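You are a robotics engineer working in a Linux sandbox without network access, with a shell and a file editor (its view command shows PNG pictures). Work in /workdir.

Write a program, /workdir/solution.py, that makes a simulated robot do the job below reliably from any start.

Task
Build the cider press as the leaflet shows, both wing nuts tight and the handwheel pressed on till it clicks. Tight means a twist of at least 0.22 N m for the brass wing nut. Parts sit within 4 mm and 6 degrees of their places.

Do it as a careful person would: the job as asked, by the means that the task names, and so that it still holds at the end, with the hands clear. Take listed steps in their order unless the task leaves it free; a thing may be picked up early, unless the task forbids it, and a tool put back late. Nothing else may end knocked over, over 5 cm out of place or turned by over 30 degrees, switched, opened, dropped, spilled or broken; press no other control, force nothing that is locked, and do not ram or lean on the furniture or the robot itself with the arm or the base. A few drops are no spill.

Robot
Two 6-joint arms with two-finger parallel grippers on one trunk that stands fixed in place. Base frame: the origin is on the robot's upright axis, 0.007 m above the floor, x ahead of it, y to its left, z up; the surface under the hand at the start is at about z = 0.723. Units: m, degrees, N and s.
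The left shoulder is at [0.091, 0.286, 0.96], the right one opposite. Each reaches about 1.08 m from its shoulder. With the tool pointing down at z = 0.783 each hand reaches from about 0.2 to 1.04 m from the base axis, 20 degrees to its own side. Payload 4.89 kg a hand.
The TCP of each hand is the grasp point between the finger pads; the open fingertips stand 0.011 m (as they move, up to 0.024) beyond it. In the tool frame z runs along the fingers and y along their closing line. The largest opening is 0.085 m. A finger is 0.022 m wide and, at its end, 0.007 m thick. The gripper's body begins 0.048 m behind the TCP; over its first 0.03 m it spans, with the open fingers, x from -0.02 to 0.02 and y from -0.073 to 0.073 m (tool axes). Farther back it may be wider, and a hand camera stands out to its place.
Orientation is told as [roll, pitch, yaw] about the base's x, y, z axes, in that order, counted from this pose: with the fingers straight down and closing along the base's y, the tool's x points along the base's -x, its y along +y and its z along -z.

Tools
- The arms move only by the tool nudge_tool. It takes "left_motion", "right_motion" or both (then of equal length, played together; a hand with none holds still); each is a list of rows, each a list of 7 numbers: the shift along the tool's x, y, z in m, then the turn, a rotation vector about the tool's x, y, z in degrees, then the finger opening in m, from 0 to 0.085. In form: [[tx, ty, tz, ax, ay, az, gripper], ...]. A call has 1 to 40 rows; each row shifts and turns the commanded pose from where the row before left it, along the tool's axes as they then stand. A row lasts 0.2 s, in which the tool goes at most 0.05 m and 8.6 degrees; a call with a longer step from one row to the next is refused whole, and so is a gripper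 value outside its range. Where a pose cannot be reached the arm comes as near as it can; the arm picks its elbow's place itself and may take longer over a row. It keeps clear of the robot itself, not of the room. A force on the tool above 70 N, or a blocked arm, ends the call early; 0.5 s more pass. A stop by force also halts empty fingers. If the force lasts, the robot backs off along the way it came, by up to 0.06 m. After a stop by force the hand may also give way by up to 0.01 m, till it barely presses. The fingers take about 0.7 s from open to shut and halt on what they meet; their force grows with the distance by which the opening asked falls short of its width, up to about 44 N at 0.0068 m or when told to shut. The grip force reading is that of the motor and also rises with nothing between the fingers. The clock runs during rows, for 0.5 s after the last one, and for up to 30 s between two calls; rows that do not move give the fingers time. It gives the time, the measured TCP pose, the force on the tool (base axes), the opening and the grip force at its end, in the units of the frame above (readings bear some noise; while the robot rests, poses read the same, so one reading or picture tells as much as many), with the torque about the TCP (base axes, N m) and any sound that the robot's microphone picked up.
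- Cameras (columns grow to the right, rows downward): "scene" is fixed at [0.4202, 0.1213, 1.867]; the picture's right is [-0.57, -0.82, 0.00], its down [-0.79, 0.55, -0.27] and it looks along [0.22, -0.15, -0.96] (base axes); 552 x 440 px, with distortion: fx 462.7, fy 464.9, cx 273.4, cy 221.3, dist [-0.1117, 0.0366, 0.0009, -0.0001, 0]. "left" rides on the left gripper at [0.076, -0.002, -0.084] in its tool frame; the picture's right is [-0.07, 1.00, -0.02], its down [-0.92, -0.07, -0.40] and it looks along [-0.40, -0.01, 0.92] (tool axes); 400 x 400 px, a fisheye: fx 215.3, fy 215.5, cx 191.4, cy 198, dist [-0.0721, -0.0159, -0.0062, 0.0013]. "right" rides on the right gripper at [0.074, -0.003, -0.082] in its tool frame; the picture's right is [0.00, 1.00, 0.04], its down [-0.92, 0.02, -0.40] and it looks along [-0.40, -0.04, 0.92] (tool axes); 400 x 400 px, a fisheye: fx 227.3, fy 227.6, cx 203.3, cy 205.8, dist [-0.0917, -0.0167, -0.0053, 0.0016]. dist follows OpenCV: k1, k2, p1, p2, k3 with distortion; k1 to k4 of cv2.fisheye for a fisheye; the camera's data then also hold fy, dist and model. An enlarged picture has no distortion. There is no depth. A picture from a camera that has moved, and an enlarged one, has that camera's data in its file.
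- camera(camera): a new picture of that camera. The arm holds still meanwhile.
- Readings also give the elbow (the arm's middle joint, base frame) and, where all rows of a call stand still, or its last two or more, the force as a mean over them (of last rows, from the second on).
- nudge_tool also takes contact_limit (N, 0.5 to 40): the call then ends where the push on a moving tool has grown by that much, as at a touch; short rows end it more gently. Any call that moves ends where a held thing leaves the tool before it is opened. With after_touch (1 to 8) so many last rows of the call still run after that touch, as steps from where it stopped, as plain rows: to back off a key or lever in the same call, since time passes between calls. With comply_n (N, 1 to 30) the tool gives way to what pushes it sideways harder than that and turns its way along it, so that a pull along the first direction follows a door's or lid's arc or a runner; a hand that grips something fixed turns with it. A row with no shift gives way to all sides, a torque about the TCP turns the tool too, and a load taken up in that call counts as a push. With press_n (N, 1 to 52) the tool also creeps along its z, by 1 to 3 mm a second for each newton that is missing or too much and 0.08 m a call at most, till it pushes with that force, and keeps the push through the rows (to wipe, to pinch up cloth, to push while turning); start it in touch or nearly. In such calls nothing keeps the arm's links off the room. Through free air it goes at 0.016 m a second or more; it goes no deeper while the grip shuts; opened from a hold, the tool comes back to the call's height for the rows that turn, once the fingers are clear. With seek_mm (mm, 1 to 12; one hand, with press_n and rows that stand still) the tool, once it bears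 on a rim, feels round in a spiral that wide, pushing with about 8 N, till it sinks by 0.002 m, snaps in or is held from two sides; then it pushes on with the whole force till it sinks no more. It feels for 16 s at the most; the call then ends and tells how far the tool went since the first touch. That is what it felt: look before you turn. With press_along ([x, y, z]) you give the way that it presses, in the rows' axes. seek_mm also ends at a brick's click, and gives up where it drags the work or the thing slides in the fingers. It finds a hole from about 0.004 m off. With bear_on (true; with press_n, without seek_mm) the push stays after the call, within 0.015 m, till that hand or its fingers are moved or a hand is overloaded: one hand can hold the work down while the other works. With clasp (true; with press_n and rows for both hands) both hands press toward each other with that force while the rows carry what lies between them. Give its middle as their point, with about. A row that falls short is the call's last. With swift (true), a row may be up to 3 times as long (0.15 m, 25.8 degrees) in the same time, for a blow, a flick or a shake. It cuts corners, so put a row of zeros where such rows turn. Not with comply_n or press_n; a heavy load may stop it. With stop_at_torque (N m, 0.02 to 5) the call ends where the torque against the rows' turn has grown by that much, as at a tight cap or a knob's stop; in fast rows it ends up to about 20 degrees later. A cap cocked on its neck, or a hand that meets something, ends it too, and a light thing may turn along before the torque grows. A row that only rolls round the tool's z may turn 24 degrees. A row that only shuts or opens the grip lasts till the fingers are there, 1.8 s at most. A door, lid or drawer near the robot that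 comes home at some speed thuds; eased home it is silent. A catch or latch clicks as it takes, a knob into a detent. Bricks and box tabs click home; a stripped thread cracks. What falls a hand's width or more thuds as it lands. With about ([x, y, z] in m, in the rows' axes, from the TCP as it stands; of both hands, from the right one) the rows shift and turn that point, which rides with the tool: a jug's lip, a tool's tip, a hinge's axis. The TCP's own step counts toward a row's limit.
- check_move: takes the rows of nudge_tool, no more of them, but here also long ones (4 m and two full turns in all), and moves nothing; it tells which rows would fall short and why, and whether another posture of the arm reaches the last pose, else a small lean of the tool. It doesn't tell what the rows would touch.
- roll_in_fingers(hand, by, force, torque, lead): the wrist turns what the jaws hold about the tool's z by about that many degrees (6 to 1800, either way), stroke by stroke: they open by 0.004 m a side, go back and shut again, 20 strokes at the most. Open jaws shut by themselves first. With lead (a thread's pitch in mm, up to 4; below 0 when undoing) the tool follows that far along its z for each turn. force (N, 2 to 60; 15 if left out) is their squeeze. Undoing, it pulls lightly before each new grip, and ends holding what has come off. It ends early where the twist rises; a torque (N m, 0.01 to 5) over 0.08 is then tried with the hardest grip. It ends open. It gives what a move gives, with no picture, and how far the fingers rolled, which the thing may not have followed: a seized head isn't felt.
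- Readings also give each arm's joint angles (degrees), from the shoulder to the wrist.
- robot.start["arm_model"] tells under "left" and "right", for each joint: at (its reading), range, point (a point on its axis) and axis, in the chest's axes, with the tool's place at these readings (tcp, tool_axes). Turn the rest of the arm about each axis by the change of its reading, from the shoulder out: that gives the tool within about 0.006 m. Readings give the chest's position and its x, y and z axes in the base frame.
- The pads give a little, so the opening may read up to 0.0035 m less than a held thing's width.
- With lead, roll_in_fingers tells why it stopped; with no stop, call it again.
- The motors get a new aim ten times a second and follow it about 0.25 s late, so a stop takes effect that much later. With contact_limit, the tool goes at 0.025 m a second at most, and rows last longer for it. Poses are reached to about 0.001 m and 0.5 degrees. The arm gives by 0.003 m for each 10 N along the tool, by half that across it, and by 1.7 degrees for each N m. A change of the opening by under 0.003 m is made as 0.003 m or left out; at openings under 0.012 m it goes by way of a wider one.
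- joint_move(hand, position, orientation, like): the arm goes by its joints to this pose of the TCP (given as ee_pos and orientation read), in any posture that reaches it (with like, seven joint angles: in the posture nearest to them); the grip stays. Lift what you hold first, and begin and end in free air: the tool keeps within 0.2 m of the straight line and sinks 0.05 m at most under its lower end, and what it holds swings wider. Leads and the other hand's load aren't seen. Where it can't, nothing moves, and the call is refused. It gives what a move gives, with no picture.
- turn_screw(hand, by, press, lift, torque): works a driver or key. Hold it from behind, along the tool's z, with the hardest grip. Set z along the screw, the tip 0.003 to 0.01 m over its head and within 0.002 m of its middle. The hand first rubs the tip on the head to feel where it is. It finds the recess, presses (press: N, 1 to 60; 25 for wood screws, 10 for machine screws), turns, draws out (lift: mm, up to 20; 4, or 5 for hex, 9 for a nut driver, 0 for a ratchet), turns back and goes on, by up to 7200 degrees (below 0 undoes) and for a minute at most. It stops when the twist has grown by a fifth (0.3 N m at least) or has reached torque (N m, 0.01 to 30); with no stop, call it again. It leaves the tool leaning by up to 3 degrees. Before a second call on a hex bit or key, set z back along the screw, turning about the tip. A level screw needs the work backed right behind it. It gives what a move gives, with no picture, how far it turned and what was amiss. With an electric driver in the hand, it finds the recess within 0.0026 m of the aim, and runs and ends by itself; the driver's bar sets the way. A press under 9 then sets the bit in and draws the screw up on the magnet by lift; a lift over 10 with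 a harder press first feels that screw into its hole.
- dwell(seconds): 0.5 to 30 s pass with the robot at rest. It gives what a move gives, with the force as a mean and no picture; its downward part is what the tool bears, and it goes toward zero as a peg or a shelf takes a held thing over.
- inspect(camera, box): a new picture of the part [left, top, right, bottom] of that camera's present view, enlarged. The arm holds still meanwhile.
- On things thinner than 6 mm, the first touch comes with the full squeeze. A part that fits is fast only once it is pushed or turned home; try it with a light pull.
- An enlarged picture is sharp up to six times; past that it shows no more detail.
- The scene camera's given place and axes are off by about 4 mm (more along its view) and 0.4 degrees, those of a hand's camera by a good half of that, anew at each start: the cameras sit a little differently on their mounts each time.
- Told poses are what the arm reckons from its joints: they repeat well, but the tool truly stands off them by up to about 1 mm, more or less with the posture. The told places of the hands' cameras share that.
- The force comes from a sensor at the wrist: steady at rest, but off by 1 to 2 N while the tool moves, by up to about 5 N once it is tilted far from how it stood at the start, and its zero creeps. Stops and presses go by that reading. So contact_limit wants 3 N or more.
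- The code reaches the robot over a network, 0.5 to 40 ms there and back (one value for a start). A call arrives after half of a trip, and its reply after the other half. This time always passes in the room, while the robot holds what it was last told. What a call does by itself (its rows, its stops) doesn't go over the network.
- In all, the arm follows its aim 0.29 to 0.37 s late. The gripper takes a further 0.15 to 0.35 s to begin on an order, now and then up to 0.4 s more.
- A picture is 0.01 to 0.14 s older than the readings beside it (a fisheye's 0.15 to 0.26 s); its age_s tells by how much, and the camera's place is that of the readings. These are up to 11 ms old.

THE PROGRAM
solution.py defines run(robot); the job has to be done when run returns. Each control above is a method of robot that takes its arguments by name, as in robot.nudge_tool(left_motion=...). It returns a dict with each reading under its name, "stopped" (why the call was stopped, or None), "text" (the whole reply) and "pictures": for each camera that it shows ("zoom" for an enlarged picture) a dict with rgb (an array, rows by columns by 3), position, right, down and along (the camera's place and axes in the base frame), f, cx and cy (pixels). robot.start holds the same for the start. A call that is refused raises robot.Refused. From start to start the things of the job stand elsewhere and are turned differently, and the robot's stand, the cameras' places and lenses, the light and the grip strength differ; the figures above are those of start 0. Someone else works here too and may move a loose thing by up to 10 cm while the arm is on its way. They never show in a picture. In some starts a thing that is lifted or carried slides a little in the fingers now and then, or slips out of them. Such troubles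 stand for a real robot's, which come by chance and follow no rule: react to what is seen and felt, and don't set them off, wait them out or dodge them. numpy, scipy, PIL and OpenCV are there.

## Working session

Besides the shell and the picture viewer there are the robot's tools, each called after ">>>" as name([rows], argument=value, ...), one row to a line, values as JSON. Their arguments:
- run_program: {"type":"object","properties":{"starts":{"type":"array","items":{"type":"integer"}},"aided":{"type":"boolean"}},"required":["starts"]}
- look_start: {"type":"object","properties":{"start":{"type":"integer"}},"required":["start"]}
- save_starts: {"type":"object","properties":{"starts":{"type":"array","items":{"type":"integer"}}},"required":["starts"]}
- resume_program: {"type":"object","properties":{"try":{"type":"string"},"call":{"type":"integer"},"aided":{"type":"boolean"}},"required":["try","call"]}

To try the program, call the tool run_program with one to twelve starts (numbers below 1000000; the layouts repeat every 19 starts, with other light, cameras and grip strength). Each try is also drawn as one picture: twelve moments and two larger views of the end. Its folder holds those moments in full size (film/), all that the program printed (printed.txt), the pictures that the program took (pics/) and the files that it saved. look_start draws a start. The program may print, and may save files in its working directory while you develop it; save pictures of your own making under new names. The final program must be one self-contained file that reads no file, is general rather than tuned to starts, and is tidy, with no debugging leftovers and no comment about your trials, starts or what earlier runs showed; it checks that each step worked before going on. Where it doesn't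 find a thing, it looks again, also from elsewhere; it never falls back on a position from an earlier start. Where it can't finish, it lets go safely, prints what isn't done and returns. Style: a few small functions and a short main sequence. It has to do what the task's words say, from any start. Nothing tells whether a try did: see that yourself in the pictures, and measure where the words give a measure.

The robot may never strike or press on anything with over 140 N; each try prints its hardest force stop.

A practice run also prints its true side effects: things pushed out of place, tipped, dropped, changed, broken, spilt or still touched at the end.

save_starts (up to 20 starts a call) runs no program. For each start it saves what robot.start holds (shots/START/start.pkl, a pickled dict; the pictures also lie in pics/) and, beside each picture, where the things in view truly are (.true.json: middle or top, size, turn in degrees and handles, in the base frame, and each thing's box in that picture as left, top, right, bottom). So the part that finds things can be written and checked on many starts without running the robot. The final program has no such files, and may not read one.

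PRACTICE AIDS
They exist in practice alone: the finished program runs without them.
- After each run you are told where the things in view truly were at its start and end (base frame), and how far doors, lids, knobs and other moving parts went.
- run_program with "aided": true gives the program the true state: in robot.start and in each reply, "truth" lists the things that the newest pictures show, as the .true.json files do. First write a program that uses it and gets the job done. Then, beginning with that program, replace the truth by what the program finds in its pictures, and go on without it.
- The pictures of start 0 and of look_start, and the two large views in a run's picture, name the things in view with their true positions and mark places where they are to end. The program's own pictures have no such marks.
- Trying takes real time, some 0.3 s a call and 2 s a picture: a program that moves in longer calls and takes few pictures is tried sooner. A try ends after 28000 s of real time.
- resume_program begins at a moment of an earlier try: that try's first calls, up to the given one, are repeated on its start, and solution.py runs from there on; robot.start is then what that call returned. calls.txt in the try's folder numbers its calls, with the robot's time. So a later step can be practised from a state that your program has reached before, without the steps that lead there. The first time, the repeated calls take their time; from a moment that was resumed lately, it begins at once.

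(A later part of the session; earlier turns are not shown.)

View /workdir/v/all.png

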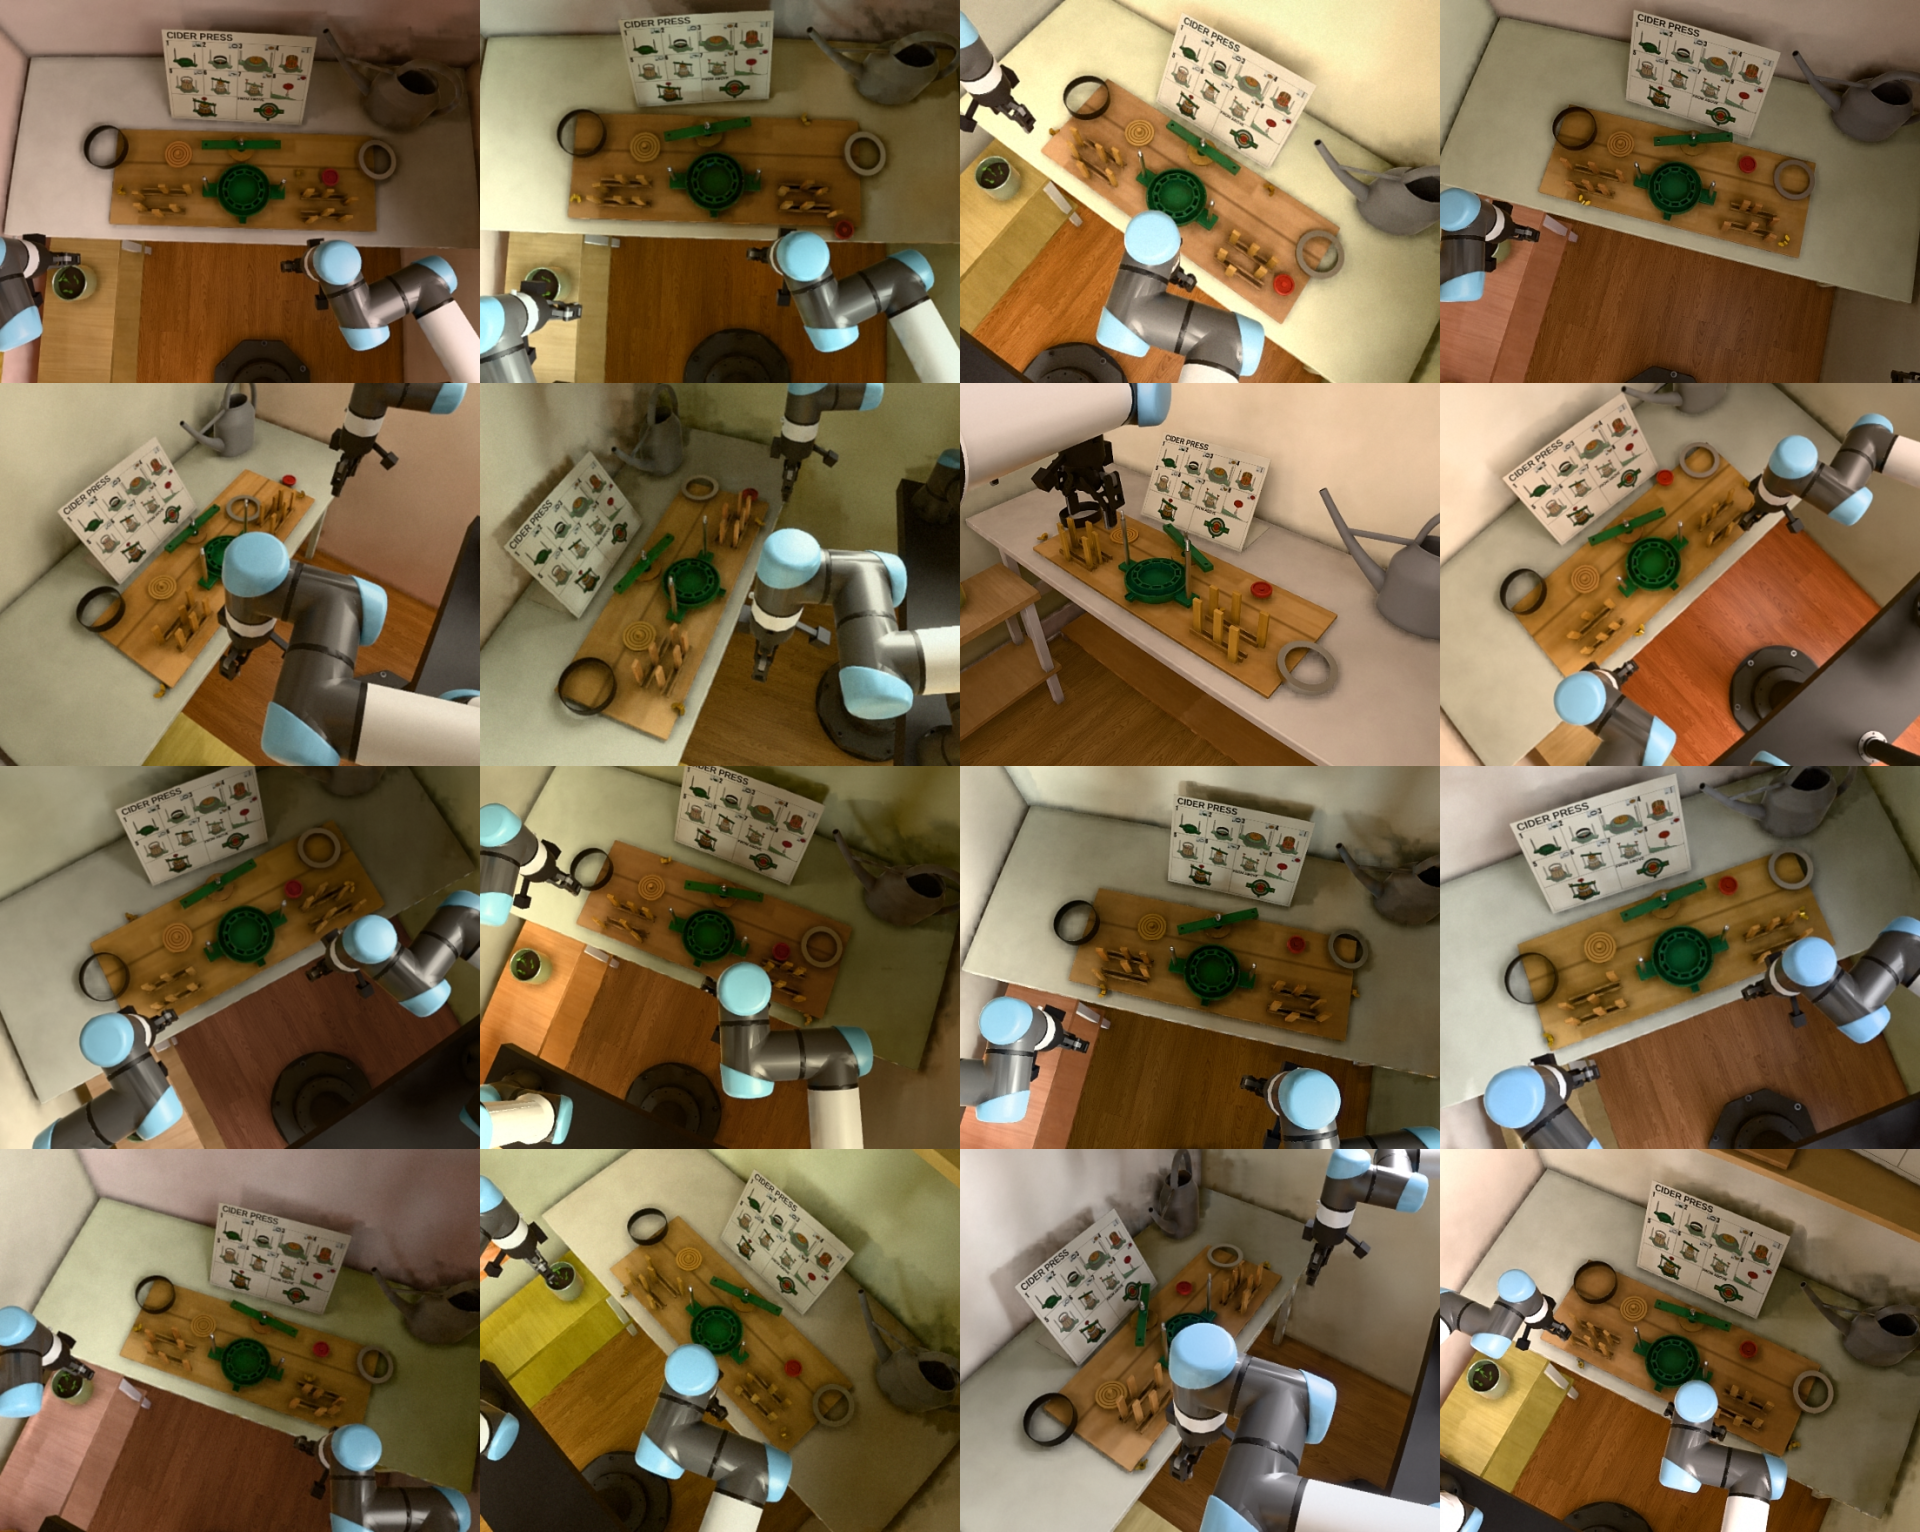

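```bash
cd /workdir; cat > solution.py <<'EOF'
import numpy as np, pickle, cv2
from scipy.spatial.transform import Rotation as Rot
R0=np.diag([-1.,1,-1])
def Rof(o): return Rot.from_euler('xyz',o,degrees=True).as_matrix()@R0
def run(robot):
    st=robot.start
    print([k for k in st]); print(st.get('truth'))
    print([a for a in dir(robot) if not a.startswith('_')])
    last=st
    def move(h,p,o):
        nonlocal last
        p0=np.array(last[h+'_ee_pos']); Ra=Rof(last[h+'_orientation']); Rb=Rof(o)
        rv=Rot.from_matrix(Ra.T@Rb).as_rotvec(degrees=True); d=np.array(p)-p0
        n=int(max(np.linalg.norm(d)/0.045,np.linalg.norm(rv)/8,0))+1
        rows=[];R=Ra
        for i in range(n):
            rows.append([*(R.T@d/n),*(rv/n),0.085]); R=R@Rot.from_rotvec(rv/n,degrees=True).as_matrix()
        last=robot.nudge_tool(**{h+'_motion':[[float(x) for x in r] for r in rows]})
        print(last['text']); print(list(last['pictures']), [k for k in last])
        print([(t['name'],t['centre']) for t in last.get('truth',[]) if 'stave' not in t['name']])
    def insp(c,box,name):
        r=robot.inspect(camera=c,box=box)
        p=r['pictures']['zoom']; print(name,r['text'],{k:(v if k!='rgb' else v.shape) for k,v in p.items()})
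        print(r.get('truth'))
        cv2.imwrite(name+'.png',p['rgb'][:,:,::-1]); pickle.dump(p,open(name+'.pkl','wb'))
    insp('scene',[30,0,260,190],'leaf_scene')
    move('right',[0.85,-0.02,1.08],[0,-20,0])
    insp('right',[100,100,300,300],'leaf_r')
    move('right',[0.72,-0.03,1.0],[0,0,0])
    insp('right',[100,60,300,260],'base_r')
    move('right',[0.66,-0.43,0.88],[0,0,0])
    insp('right',[150,130,250,230],'nut_r')
    move('right',[0.85,-0.21,0.88],[0,0,0])
    insp('right',[150,130,250,230],'wheel_r')
EOF
```

```text
(no output)
```

>>> run_program(starts=[0], aided=true)

```text
start 0: the program ran to its end; ended at 9 s after 9 calls; force stops 0; side effects: none; picture: runs/002_start0/film.png
truly, at the start (base frame, m): drain plate middle [0.847, 0.181, 0.748], turned -119.0 degrees; black foot hoop middle [0.875, 0.337, 0.751], turned -79.0 degrees; steel top hoop middle [0.831, -0.451, 0.742], turned -153.0 degrees; screw beam middle [0.894, -0.01, 0.78], turned -84.0 degrees; oak stave middle [0.672, 0.188, 0.786], turned 89.0 degrees; oak stave middle [0.673, 0.24, 0.786], turned 88.0 degrees; oak stave middle [0.657, 0.307, 0.786], turned -87.0 degrees; oak stave middle [0.71, 0.194, 0.786], turned -107.0 degrees; oak stave middle [0.713, 0.252, 0.786], turned 76.0 degrees; oak stave middle [0.717, 0.319, 0.786], turned 82.0 degrees; oak stave middle [0.637, -0.205, 0.786], turned 93.0 degrees; oak stave middle [0.641, -0.273, 0.786], turned 92.0 degrees; oak stave middle [0.659, -0.329, 0.786], turned 89.0 degrees; oak stave middle [0.719, -0.228, 0.786], turned 90.0 degrees; oak stave middle [0.718, -0.272, 0.786], turned 85.0 degrees; oak stave middle [0.717, -0.34, 0.786], turned 92.0 degrees
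truly, at the end (base frame, m): drain plate middle [0.847, 0.181, 0.748], turned -119.0 degrees; black foot hoop middle [0.875, 0.337, 0.751], turned -79.0 degrees; steel top hoop middle [0.831, -0.451, 0.742], turned -153.0 degrees; screw beam middle [0.894, -0.01, 0.78], turned -84.0 degrees; oak stave middle [0.672, 0.188, 0.786], turned 89.0 degrees; oak stave middle [0.673, 0.24, 0.786], turned 88.0 degrees; oak stave middle [0.657, 0.307, 0.786], turned -87.0 degrees; oak stave middle [0.71, 0.194, 0.786], turned -107.0 degrees; oak stave middle [0.713, 0.252, 0.786], turned 76.0 degrees; oak stave middle [0.717, 0.319, 0.786], turned 82.0 degrees; oak stave middle [0.637, -0.205, 0.786], turned 93.0 degrees; oak stave middle [0.641, -0.273, 0.786], turned 92.0 degrees; oak stave middle [0.659, -0.329, 0.786], turned 89.0 degrees; oak stave middle [0.719, -0.228, 0.786], turned 90.0 degrees; oak stave middle [0.718, -0.272, 0.786], turned 85.0 degrees; oak stave middle [0.717, -0.34, 0.786], turned 92.0 degrees
8, -0.2131,  0.9608]), 'right': array([-0.0022,  0.9992, -0.0406]), 'down': array([0.9162, 0.0183, 0.4003]), 'along': array([ 0.4007, -0.0363, -0.9155]), 'f': 844.8, 'cx': 213.7, 'cy': 305.4, 'age_s': 0.222, 'rgb': (400, 400, 3)}
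[{'name': 'drain plate', 'centre': [0.847, 0.181, 0.748], 'size': [0.092, 0.092, 0.026], 'yaw': -119.0, 'tilt': 0, 'foot_top_z': [0.734, 0.761]}, {'name': 'black foot hoop', 'centre': [0.875, 0.337, 0.751], 'size': [0.144, 0.144, 0.033], 'yaw': -79.0, 'tilt': 0, 'foot_top_z': [0.734, 0.768]}, {'name': 'steel top hoop', 'centre': [0.831, -0.451, 0.742], 'size': [0.134, 0.134, 0.017], 'yaw': -153.0, 'tilt': 9, 'foot_top_z': [0.719, 0.765]}, {'name': 'screw beam', 'centre': [0.894, -0.01, 0.78], 'size': [0.253, 0.09, 0.091], 'yaw': -84.0, 'tilt': 0, 'foot_top_z': [0.734, 0.825]}, {'name': 'oak stave', 'centre': [0.672, 0.188, 0.786], 'size': [0.021, 0.01, 0.102], 'yaw': 89.0, 'tilt': 0, 'foot_top_z': [0.734, 0.837]}, {'name': 'oak stave', 'centre': [0.673, 0.24, 0.786], 'size': [0.021, 0.01, 0.102], 'yaw': 88.0, 'tilt': 0, 'foot_top_z': [0.734, 0.837]}, {'name': 'oak stave', 'centre': [0.657, 0.307, 0.786], 'size': [0.021, 0.01, 0.102], 'yaw': -87.0, 'tilt': 0, 'foot_top_z': [0.734, 0.837]}, {'name': 'oak stave', 'centre': [0.71, 0.194, 0.786], 'size': [0.021, 0.01, 0.102], 'yaw': -107.0, 'tilt': 0, 'foot_top_z': [0.734, 0.837]}, {'name': 'oak stave', 'centre': [0.713, 0.252, 0.786], 'size': [0.021, 0.01, 0.102], 'yaw': 76.0, 'tilt': 0, 'foot_top_z': [0.734, 0.837]}, {'name': 'oak stave', 'centre': [0.717, 0.319, 0.786], 'size': [0.021, 0.01, 0.102], 'yaw': 82.0, 'tilt': 0, 'foot_top_z': [0.734, 0.837]}, {'name': 'oak stave', 'centre': [0.637, -0.205, 0.786], 'size': [0.021, 0.01, 0.102], 'yaw': 93.0, 'tilt': 0, 'foot_top_z': [0.734, 0.837]}, {'name': 'oak stave', 'centre': [0.641, -0.273, 0.786], 'size': [0.021, 0.01, 0.102], 'yaw': 92.0, 'tilt': 0, 'foot_top_z': [0.734, 0.837]}, {'name': 'oak stave', 'centre': [0.659, -0.329, 0.786], 'size': [0.021, 0.01, 0.102], 'yaw': 89.0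, 'tilt': 0, 'foot_top_z': [0.734, 0.837]}, {'name': 'oak stave', 'centre': [0.719, -0.228, 0.786], 'size': [0.021, 0.01, 0.102], 'yaw': 90.0, 'tilt': 0, 'foot_top_z': [0.734, 0.837]}, {'name': 'oak stave', 'centre': [0.718, -0.272, 0.786], 'size': [0.021, 0.01, 0.102], 'yaw': 85.0, 'tilt': 0, 'foot_top_z': [0.734, 0.837]}, {'name': 'oak stave', 'centre': [0.717, -0.34, 0.786], 'size': [0.021, 0.01, 0.102], 'yaw': 92.0, 'tilt': 0, 'foot_top_z': [0.734, 0.837]}]
```

```bash
cd /workdir/runs/002_start0; ls -R . | head -60; cat calls.txt | cut -c1-200; grep -v "^\[{" printed.txt | cut -c1-420 | head -60
```

```text
.:
base_r.pkl
base_r.png
calls.txt
film
film.png
leaf_r.pkl
leaf_r.png
leaf_scene.pkl
leaf_scene.png
nut_r.pkl
nut_r.png
pics
printed.txt
solution.py
wheel_r.pkl
wheel_r.png

./film:
00_0s.png
01_0s.png
02_0s.png
03_6s.png
04_6s.png
05_6s.png
06_6s.png
07_6s.png
08_6s.png
09_9s.png
10_9s.png
11_9s.png

./pics:
000_left.json
000_left.png
000_right.json
000_right.png
000_scene.json
000_scene.png
001_zoom.json
001_zoom.png
003_zoom.json
003_zoom.png
005_zoom.json
005_zoom.png
008_zoom.json
008_zoom.png
010_zoom.json
010_zoom.png
1 0.0 s inspect
2 2.1 s nudge_tool
3 2.1 s inspect
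4 3.5 s nudge_tool
5 3.5 s inspect
6 6.1 s nudge_tool
7 6.1 s inspect
8 9.0 s nudge_tool
9 9.0 s inspect
['stopped', 'text', 't', 'left_ee_pos', 'left_orientation', 'left_wrist_force', 'left_wrist_torque', 'left_width', 'left_finger_force', 'left_joint angles', 'left_elbow', 'right_ee_pos', 'right_orientation', 'right_wrist_force', 'right_wrist_torque', 'right_width', 'right_finger_force', 'right_joint angles', 'right_elbow', 'chest position', 'chest axes', 'truth', 'pictures', 'arm_model']
['Refused', 'start']
leaf_scene 2.20 times; it has an f, cx and cy of its own {'position': array([0.4202, 0.1213, 1.867 ]), 'right': array([-0.5689, -0.8224,  0.    ]), 'down': array([-0.7924,  0.5481, -0.2679]), 'along': array([ 0.2203, -0.1524, -0.9635]), 'f': 1017.6, 'cx': 572.9, 'cy': 511.3, 'age_s': 0.043, 'rgb': (443, 552, 3)}
t: 2.1
left_ee_pos: [0.6526, 0.4194, 1.0573]
left_orientation: [-0.1, -0.1, -0.1]
left_wrist_force: [-0.4, 0.3, -0.2]
left_wrist_torque: [-0.03, -0.03, 0.01]
left_width: 0.0851
left_finger_force: 0.0
left_joint angles: [-13.0, 12.5, 0.0, 88.6, 101.2, 89.9, -13.1]
left_elbow: [0.1509, 0.434, 1.3749]
right_ee_pos: [0.8496, -0.0206, 1.0806]
right_orientation: [-0.1, -19.8, -0.2]
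right_wrist_force: [0.4, 0.4, -1.1]
right_wrist_torque: [-0.06, -0.01, -0.02]
right_width: 0.0851
right_finger_force: 0.0
right_joint angles: [20.0, 48.2, 0.0, 37.0, 103.8, 96.8, 19.1]
right_elbow: [0.355, -0.3051, 1.2432]
right joints allow a turn about the tool's z of: [150.0, -190.0]
chest position: [-0.0001, -0.0002, 0.9599]
chest axes: [[1.0, 0.0001, 0.0001], [-0.0001, 1.0, 0.0001], [-0.0001, -0.0001, 1.0]]
[] ['stopped', 'text', 't', 'left_ee_pos', 'left_orientation', 'left_wrist_force', 'left_wrist_torque', 'left_width', 'left_finger_force', 'left_joint angles', 'left_elbow', 'right_ee_pos', 'right_orientation', 'right_wrist_force', 'right_wrist_torque', 'right_width', 'right_finger_force', 'right_joint angles', 'right_elbow', "right joints allow a turn about the tool's z of", 'chest position', 'chest axes', 'truth', 
[('drain plate', [0.847, 0.181, 0.748]), ('black foot hoop', [0.875, 0.337, 0.751]), ('steel top hoop', [0.831, -0.451, 0.742]), ('screw beam', [0.894, -0.01, 0.78])]
leaf_r 1.61 times; it has an f, cx and cy of its own {'position': array([ 0.752 , -0.0231,  1.1326]), 'right': array([ 0.0158,  0.9991, -0.0396]), 'down': array([0.7271, 0.0157, 0.6863]), 'along': array([ 0.6864, -0.0396, -0.7262]), 'f': 366.9, 'cx': 208.1, 'cy': 214.3, 'age_s': 0.218, 'rgb': (400, 400, 3)}
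t: 3.5
left_ee_pos: [0.6525, 0.4191, 1.0574]
left_orientation: [-0.1, -0.1, -0.1]
left_wrist_force: [-0.2, -0.1, -0.6]
left_wrist_torque: [0.01, -0.01, -0.02]
left_width: 0.0851
left_finger_force: 0.0
left_joint angles: [-13.0, 12.5, 0.0, 88.6, 101.2, 89.9, -13.1]
left_elbow: [0.1509, 0.434, 1.3749]
right_ee_pos: [0.7205, -0.0304, 0.9996]
right_orientation: [0.1, -0.4, 0.0]
right_wrist_force: [0.0, 0.0, -0.1]
right_wrist_torque: [0.01, 0.01, 0.0]
right_width: 0.0851
right_finger_force: 0.1
right_joint angles: [20.5, 38.5, 0.0, 59.1, 98.0, 90.0, 20.4]
right_elbow: [0.3051, -0.3211, 1.293]
right joints allow a turn about the tool's z of: [150.0, -190.0]
chest position: [-0.0001, -0.0001, 0.9599]
chest axes: [[1.0, 0.0, 0.0001], [0.0, 1.0, 0.0], [-0.0001, 0.0, 1.0]]
[] ['stopped', 'text', 't', 'left_ee_pos', 'left_orientation', 'left_wrist_force', 'left_wrist_torque', 'left_width', 'left_finger_force', 'left_joint angles', 'left_elbow', 'right_ee_pos', 'right_orientation', 'right_wrist_force', 'right_wrist_torque', 'right_width', 'right_finger_force', 'right_joint angles', 'right_elbow', "right joints allow a turn about the tool's z of", 'chest position', 'chest axes', 'truth', 
[('drain plate', [0.847, 0.181, 0.748]), ('black foot hoop', [0.875, 0.337, 0.751]), ('steel top hoop', [0.831, -0.451, 0.742]), ('screw beam', [0.894, -0.01, 0.78])]
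base_r 1.39 times; it has an f, cx and cy of its own {'position': array([ 0.6458, -0.034 ,  1.0808]), 'right': array([-0.0018,  0.9993, -0.0381]), 'down': array([0.9135, 0.0171, 0.4064]), 'along': array([ 0.4068, -0.0341, -0.9129]), 'f': 316.7, 'cx': 208.7, 'cy': 304.3, 'age_s': 0.216, 'rgb': (400, 400, 3)}
t: 6.1
left_ee_pos: [0.6526, 0.4195, 1.0573]
left_orientation: [-0.1, -0.1, -0.1]
left_wrist_force: [0.2, 0.3, -0.8]
left_wrist_torque: [-0.04, 0.04, 0.0]
left_width: 0.0851
left_finger_force: 0.0
left_joint angles: [-13.1, 12.5, 0.0, 88.6, 101.2, 89.9, -13.1]
left_elbow: [0.1509, 0.434, 1.3749]
right_ee_pos: [0.6616, -0.4306, 0.8799]
right_orientation: [0.1, 0.0, 0.0]
```

```bash
cd /workdir; cat > mont.py <<'EOF'
import sys, cv2, numpy as np
def mont(files,out,cols=3,size=500):
    ims=[]
    for f in files:
        im=cv2.imread(f) if isinstance(f,str) else f
        s=size/max(im.shape[:2]); im=cv2.resize(im,None,fx=s,fy=s,interpolation=cv2.INTER_CUBIC if s>1 else cv2.INTER_AREA)
        c=np.zeros((size,size,3),np.uint8); c[:im.shape[0],:im.shape[1]]=im[:size,:size]
        if isinstance(f,str): cv2.putText(c,f.split('/')[-1],(4,14),0,0.45,(255,255,0),1)
        ims.append(c)
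    while len(ims)%cols: ims.append(np.zeros_like(ims[0]))
    cv2.imwrite(out,np.vstack([np.hstack(ims[i:i+cols]) for i in range(0,len(ims),cols)]))
if __name__=='__main__':
    mont(sys.argv[3:],'/workdir/v/m.png',int(sys.argv[1]),int(sys.argv[2]))
EOF
cd runs/002_start0; python3 ../../mont.py 3 550 leaf_scene.png leaf_r.png base_r.png nut_r.png wheel_r.png film/11_9s.png
```

```text
(no output)
```

View /workdir/v/m.png

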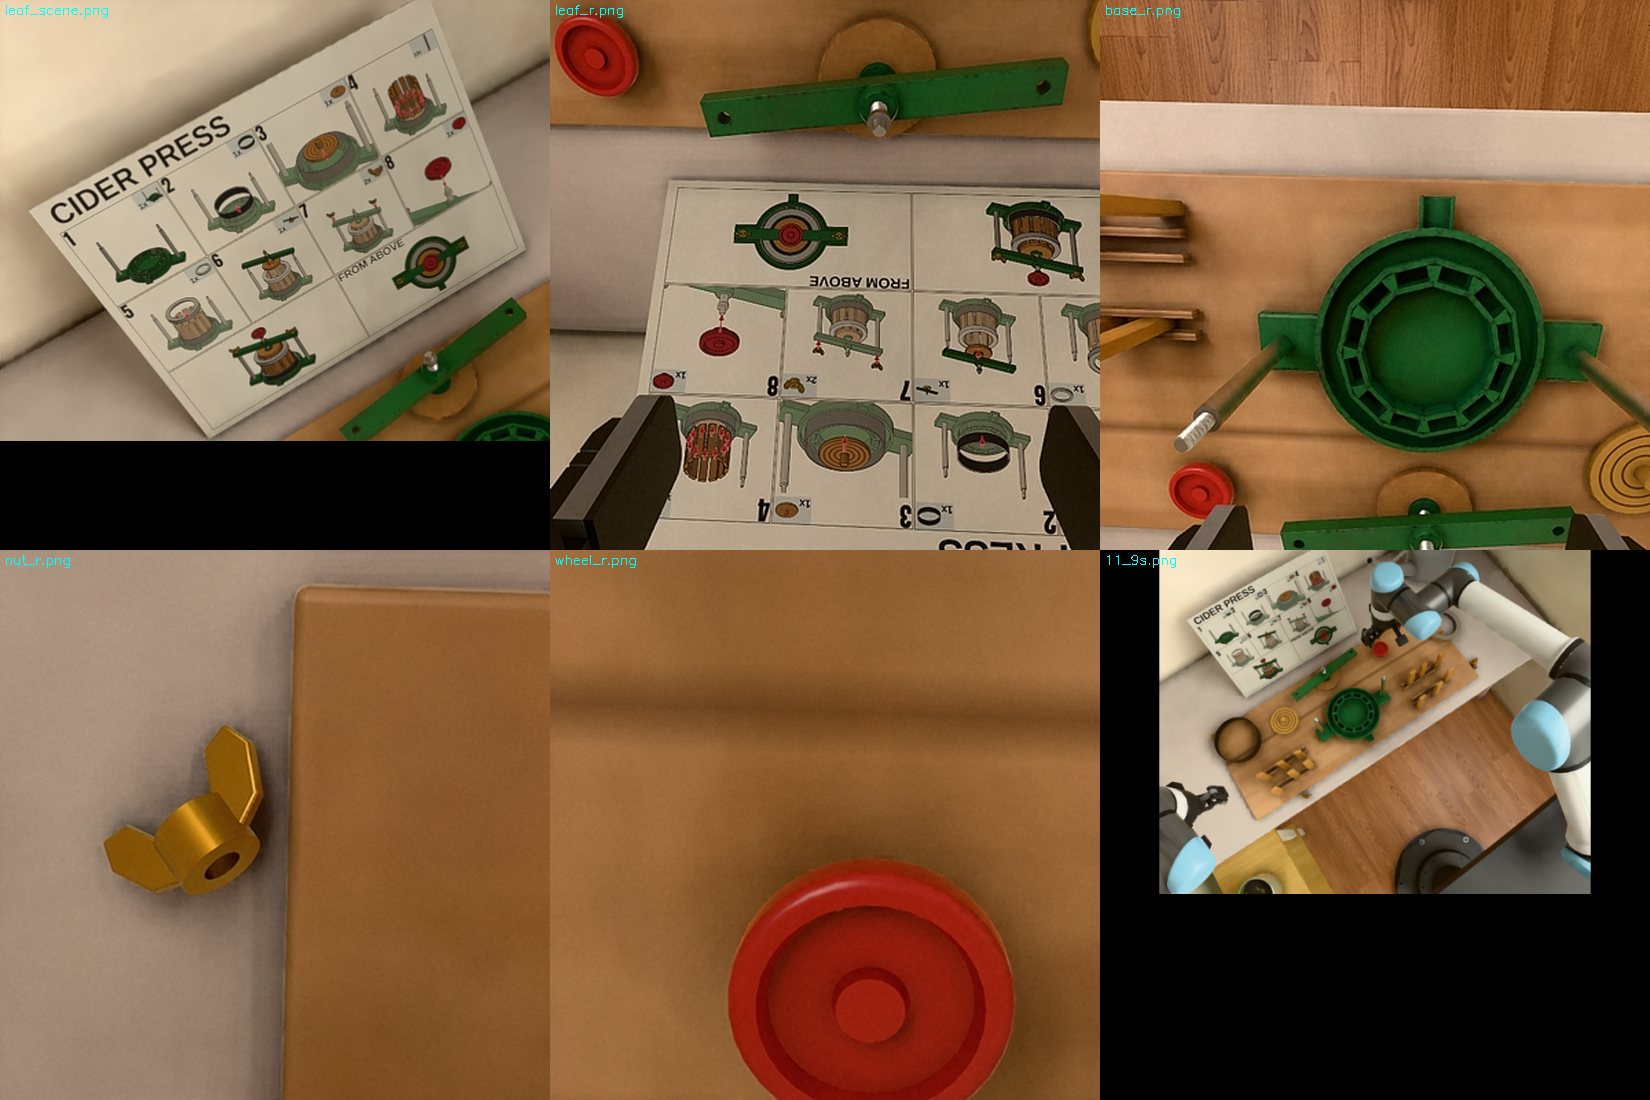

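```bash
cd /workdir; cat > xlib.py <<'EOF'
import numpy as np, pickle, cv2
from scipy.spatial.transform import Rotation as Rot
R0=np.diag([-1.,1,-1])
def Rof(o): return Rot.from_euler('xyz',o,degrees=True).as_matrix()@R0
def camR(p): return np.array([p['right'],p['down'],p['along']]).T
def project(p,X):
    c=(np.atleast_2d(X)-p['position'])@camR(p)
    if p.get('model')=='fisheye':
        r=np.hypot(c[:,0],c[:,1])+1e-12; th=np.arctan2(r,c[:,2]); k=p['dist']
        td=th*(1+k[0]*th**2+k[1]*th**4+k[2]*th**6+k[3]*th**8)
        x,y=c[:,0]/r*td,c[:,1]/r*td
    else:
        x,y=c[:,0]/c[:,2],c[:,1]/c[:,2]
        if p.get('model')=='radial':
            k1,k2,p1,p2,k3=p['dist']; r2=x*x+y*y; s=1+k1*r2+k2*r2**2+k3*r2**3
            x,y=x*s+2*p1*x*y+p2*(r2+2*x*x),y*s+p1*(r2+2*y*y)+2*p2*x*y
    return np.stack([p['f']*x+p['cx'],p.get('fy',p['f'])*y+p['cy']],1)
class Bot:
    def __init__(s,robot):
        s.r=robot; s.last=robot.start; s.cmd={}; s.g={}; s.mount={}; s.intr={}
        for h in ('left','right'):
            p,R=s.pose(h); s.cmd[h]=(p,R); s.g[h]=min(0.085,s.last[h+'_width'])
            c=robot.start['pictures'].get(h) or robot.camera(camera=h)['pictures'][h]
            s.mount[h]=(R.T@(c['position']-p),R.T@camR(c)); s.intr[h]={k:c[k] for k in ('f','fy','cx','cy','dist','model')}
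    def pose(s,h): return np.array(s.last[h+'_ee_pos']),Rof(s.last[h+'_orientation'])
    def show(s,h,tag=''):
        l=s.last; print(tag,'t',l['t'],l[h+'_ee_pos'],l[h+'_orientation'],'F',l[h+'_wrist_force'],'T',l[h+'_wrist_torque'],'w',l[h+'_width'],l[h+'_finger_force'],l['stopped'],{k:v for k,v in l.items() if not k.startswith(('left','right','chest')) and k not in ('text','t','stopped','pictures','truth','arm_model')} or '')
    def move(s,h,p=None,o=None,g=None,step=0.045,hold=0,**kw):
        p0,Ra=s.cmd[h]; Rb=Ra if o is None else (Rof(o) if np.ndim(o)==1 else o)
        p=p0 if p is None else np.array(p,float)
        if g is not None: s.g[h]=g
        rv=Rot.from_matrix(Ra.T@Rb).as_rotvec(degrees=True); d=p-p0
        n=int(max(np.linalg.norm(d)/step,np.linalg.norm(rv)/8,0))+1
        rows=[];R=Ra
        for i in range(n):
            rows.append([*(R.T@d/n),*(rv/n),s.g[h]]); R=R@Rot.from_rotvec(rv/n,degrees=True).as_matrix()
        rows+=[[0]*6+[s.g[h]]]*hold
        for i in range(0,len(rows),40):
            s.last=s.r.nudge_tool(**{h+'_motion':[[float(x) for x in r] for r in rows[i:i+40]]},**kw)
            if s.last['stopped']: break
        s.cmd[h]=(p,Rb) if not s.last['stopped'] else s.pose(h)
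        return s.last
    def cam(s,h):
        p,R=s.pose(h); t,Q=s.mount[h]; C=R@Q
        return dict(s.intr[h],position=p+R@t,right=C[:,0],down=C[:,1],along=C[:,2])
    def zoom(s,h,X,rad,name):
        c=s.cam(h) if h!='scene' else s.r.start['pictures']['scene']
        u=project(c,np.array(X,float))[0]; r=c['f']*rad/np.linalg.norm(np.array(X)-c['position'])
        box=[float(v) for v in (u[0]-r,u[1]-r,u[0]+r,u[1]+r)]
        try: rep=s.r.inspect(camera=h,box=box)
        except s.r.Refused as e: print('refused',name,box,e); return
        p=rep['pictures']['zoom']; p['text']=rep['text']; p['box']=box
        if h!='scene': p['tcp']=s.pose(h)
        cv2.imwrite(name+'.png',p['rgb'][:,:,::-1]); pickle.dump(p,open(name+'.pkl','wb')); return p
    def full(s,h,name):
        p=s.r.camera(camera=h)['pictures'][h]
        if h!='scene': p['tcp']=s.pose(h)
        cv2.imwrite(name+'.png',p['rgb'][:,:,::-1]); pickle.dump(p,open(name+'.pkl','wb')); return p
    def view(s,h,X,dist,o,off=10):
        "put camera at dist from X, X seen off degrees above the optical axis"
        R=Rof(o); t,Q=s.mount[h]; a=np.radians(off); d=R@Q@np.array([0,-np.sin(a),np.cos(a)])
        s.move(h,np.array(X)-d*dist-R@t,o,hold=2)
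EOF
cat > mk.sh <<'EOF'
#!/bin/bash
cat /workdir/xlib.py - > /workdir/solution.py
EOF
chmod +x mk.sh; ./mk.sh <<'EOF'
def run(robot):
    b=Bot(robot); h='right'
    b.move(h,[0.85,-0.02,1.08],[0,-30,0],hold=2); b.show(h)
    b.full(h,'leaf_full')
    c=b.cam(h)
    b.move(h,[0.85,-0.02,1.08],[0,-20,0],hold=2); b.show(h)
    c=b.cam(h)
    p=dict(c); p.update(f=366.9,fy=366.9,cx=208.1,cy=214.3,model=None)
    for name,(u,v) in dict(p2=(985,445),p3=(840,445),p4=(715,445),p5=(1100,330),p6=(980,335),p7=(848,330),p8=(725,320),pf=(1035,240),pa=(792,235)).items():
        u=(u-550)/550*400; v=v/550*400
        d=camR(c)@np.array([(u-p['cx'])/p['f'],(v-p['cy'])/p['f'],1]); X=c['position']+d*0.43
        b.zoom(h,X,0.035,name)
    B=[0.74,-0.012,0.76]
    b.view(h,B,0.30,[0,0,0],20); b.show(h); b.zoom(h,B,0.075,'base0');b.zoom(h,B,0.13,'base0w')
    b.view(h,B,0.33,[0,-35,0],10); b.show(h); b.zoom(h,B,0.075,'base1'); b.zoom(h,[0.74,-0.012,0.82],0.13,'base1w')
    b.zoom(h,[0.894,-0.01,0.78],0.05,'beam1');b.zoom(h,[0.894,-0.01,0.78],0.13,'beam1w')
    b.zoom(h,[0.735,-0.125,0.89],0.03,'post1'); b.zoom(h,[0.847,0.181,0.748],0.05,'plate1'); b.zoom(h,[0.86,-0.2,0.748],0.03,'wheel1')
    b.move(h,[0.7,-0.1,1.08],[0,0,0])
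    b.view(h,[0.894,-0.01,0.82],0.16,[0,0,0],22); b.show(h); b.zoom(h,[0.894,-0.01,0.82],0.02,'screw0')
    b.move(h,[0.8,-0.2,1.05],[0,0,0])
    b.view(h,[0.68,-0.27,0.8],0.25,[0,0,0],22); b.show(h); b.zoom(h,[0.68,-0.27,0.8],0.09,'rack0')
    b.view(h,[0.831,-0.451,0.742],0.25,[0,0,0],22); b.show(h); b.zoom(h,[0.831,-0.451,0.742],0.07,'steel0')
    b.move(h,[0.75,-0.45,1.0],[0,0,0])
    b.view(h,[0.68,-0.27,0.78],0.28,[0,-25,50],10); b.show(h); b.zoom(h,[0.68,-0.27,0.78],0.09,'rack1');b.zoom(h,[0.66,-0.33,0.75],0.03,'rack2')
EOF
```

```text
(no output)
```

>>> run_program(starts=[0])

```text
start 0: the program ran to its end; ended at 25 s after 35 calls; force stops 0; side effects: none; picture: runs/003_start0/film.png
truly, at the start (base frame, m): drain plate middle [0.847, 0.181, 0.748], turned -119.0 degrees; black foot hoop middle [0.875, 0.337, 0.751], turned -79.0 degrees; steel top hoop middle [0.831, -0.451, 0.742], turned -153.0 degrees; screw beam middle [0.894, -0.01, 0.78], turned -84.0 degrees; oak stave middle [0.672, 0.188, 0.786], turned 89.0 degrees; oak stave middle [0.673, 0.24, 0.786], turned 88.0 degrees; oak stave middle [0.657, 0.307, 0.786], turned -87.0 degrees; oak stave middle [0.71, 0.194, 0.786], turned -107.0 degrees; oak stave middle [0.713, 0.252, 0.786], turned 76.0 degrees; oak stave middle [0.717, 0.319, 0.786], turned 82.0 degrees; oak stave middle [0.637, -0.205, 0.786], turned 93.0 degrees; oak stave middle [0.641, -0.273, 0.786], turned 92.0 degrees; oak stave middle [0.659, -0.329, 0.786], turned 89.0 degrees; oak stave middle [0.719, -0.228, 0.786], turned 90.0 degrees; oak stave middle [0.718, -0.272, 0.786], turned 85.0 degrees; oak stave middle [0.717, -0.34, 0.786], turned 92.0 degrees
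truly, at the end (base frame, m): drain plate middle [0.847, 0.181, 0.748], turned -119.0 degrees; black foot hoop middle [0.875, 0.337, 0.751], turned -79.0 degrees; steel top hoop middle [0.831, -0.451, 0.742], turned -153.0 degrees; screw beam middle [0.894, -0.01, 0.78], turned -84.0 degrees; oak stave middle [0.672, 0.188, 0.786], turned 89.0 degrees; oak stave middle [0.673, 0.24, 0.786], turned 88.0 degrees; oak stave middle [0.657, 0.307, 0.786], turned -87.0 degrees; oak stave middle [0.71, 0.194, 0.786], turned -107.0 degrees; oak stave middle [0.713, 0.252, 0.786], turned 76.0 degrees; oak stave middle [0.717, 0.319, 0.786], turned 82.0 degrees; oak stave middle [0.637, -0.205, 0.786], turned 93.0 degrees; oak stave middle [0.641, -0.273, 0.786], turned 92.0 degrees; oak stave middle [0.659, -0.329, 0.786], turned 89.0 degrees; oak stave middle [0.719, -0.228, 0.786], turned 90.0 degrees; oak stave middle [0.718, -0.272, 0.786], turned 85.0 degrees; oak stave middle [0.717, -0.34, 0.786], turned 92.0 degrees
 t 2.4 [0.8498, -0.0208, 1.0802] [0.0, -30.0, 0.1] F [0.3, 1.3, -1.5] T [-0.15, -0.08, -0.08] w 0.0851 0.1 None 
 t 3.9 [0.8502, -0.0209, 1.0801] [-0.1, -19.9, 0.1] F [0.0, 0.4, -0.9] T [-0.04, -0.05, -0.02] w 0.0851 0.0 None 
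 t 5.7 [0.7951, 0.0028, 0.9776] [-0.1, 0.0, 0.0] F [-0.2, 0.1, -0.5] T [-0.01, -0.02, 0.01] w 0.0851 0.0 None 
 t 7.7 [0.5994, 0.0031, 0.9538] [-0.1, -35.0, 0.2] F [0.3, 1.1, -1.1] T [-0.11, -0.07, -0.07] w 0.0851 0.1 None 
 t 11.5 [0.8641, -0.0384, 0.9648] [-0.1, -0.3, 0.2] F [-0.4, -0.2, 0.1] T [0.04, -0.07, 0.0] w 0.0851 0.0 None 
 t 16.9 [0.6473, -0.2953, 1.0331] [0.2, -0.3, 0.2] F [0.1, -0.2, 0.0] T [0.03, 0.03, 0.01] w 0.0851 0.0 None 
 t 19.2 [0.7986, -0.4756, 0.9754] [0.2, -0.3, 0.2] F [-0.1, -0.1, -0.6] T [0.02, -0.03, -0.01] w 0.0851 0.0 None 
 t 24.7 [0.523, -0.3547, 1.0202] [-0.3, -25.1, 50.1] F [0.4, 0.5, -0.9] T [0.0, -0.01, 0.02] w 0.0851 0.1 None
```

```bash
cd /workdir/runs/003_start0; python3 -c "
import cv2,sys; sys.path.insert(0,'/workdir')
from mont import mont
mont([cv2.imread(n+'.png')[::-1,::-1].copy() for n in 'p2 p3 p4 p5 p6 p7 p8 pf pa'.split()],'/workdir/v/m1.png',3,450)
mont([n+'.png' for n in 'base0 base1 base1w beam1 beam1w post1 plate1 wheel1 screw0 rack0 steel0 rack1'.split()],'/workdir/v/m2.png',4,480)
"
```

```text
(no output)
```

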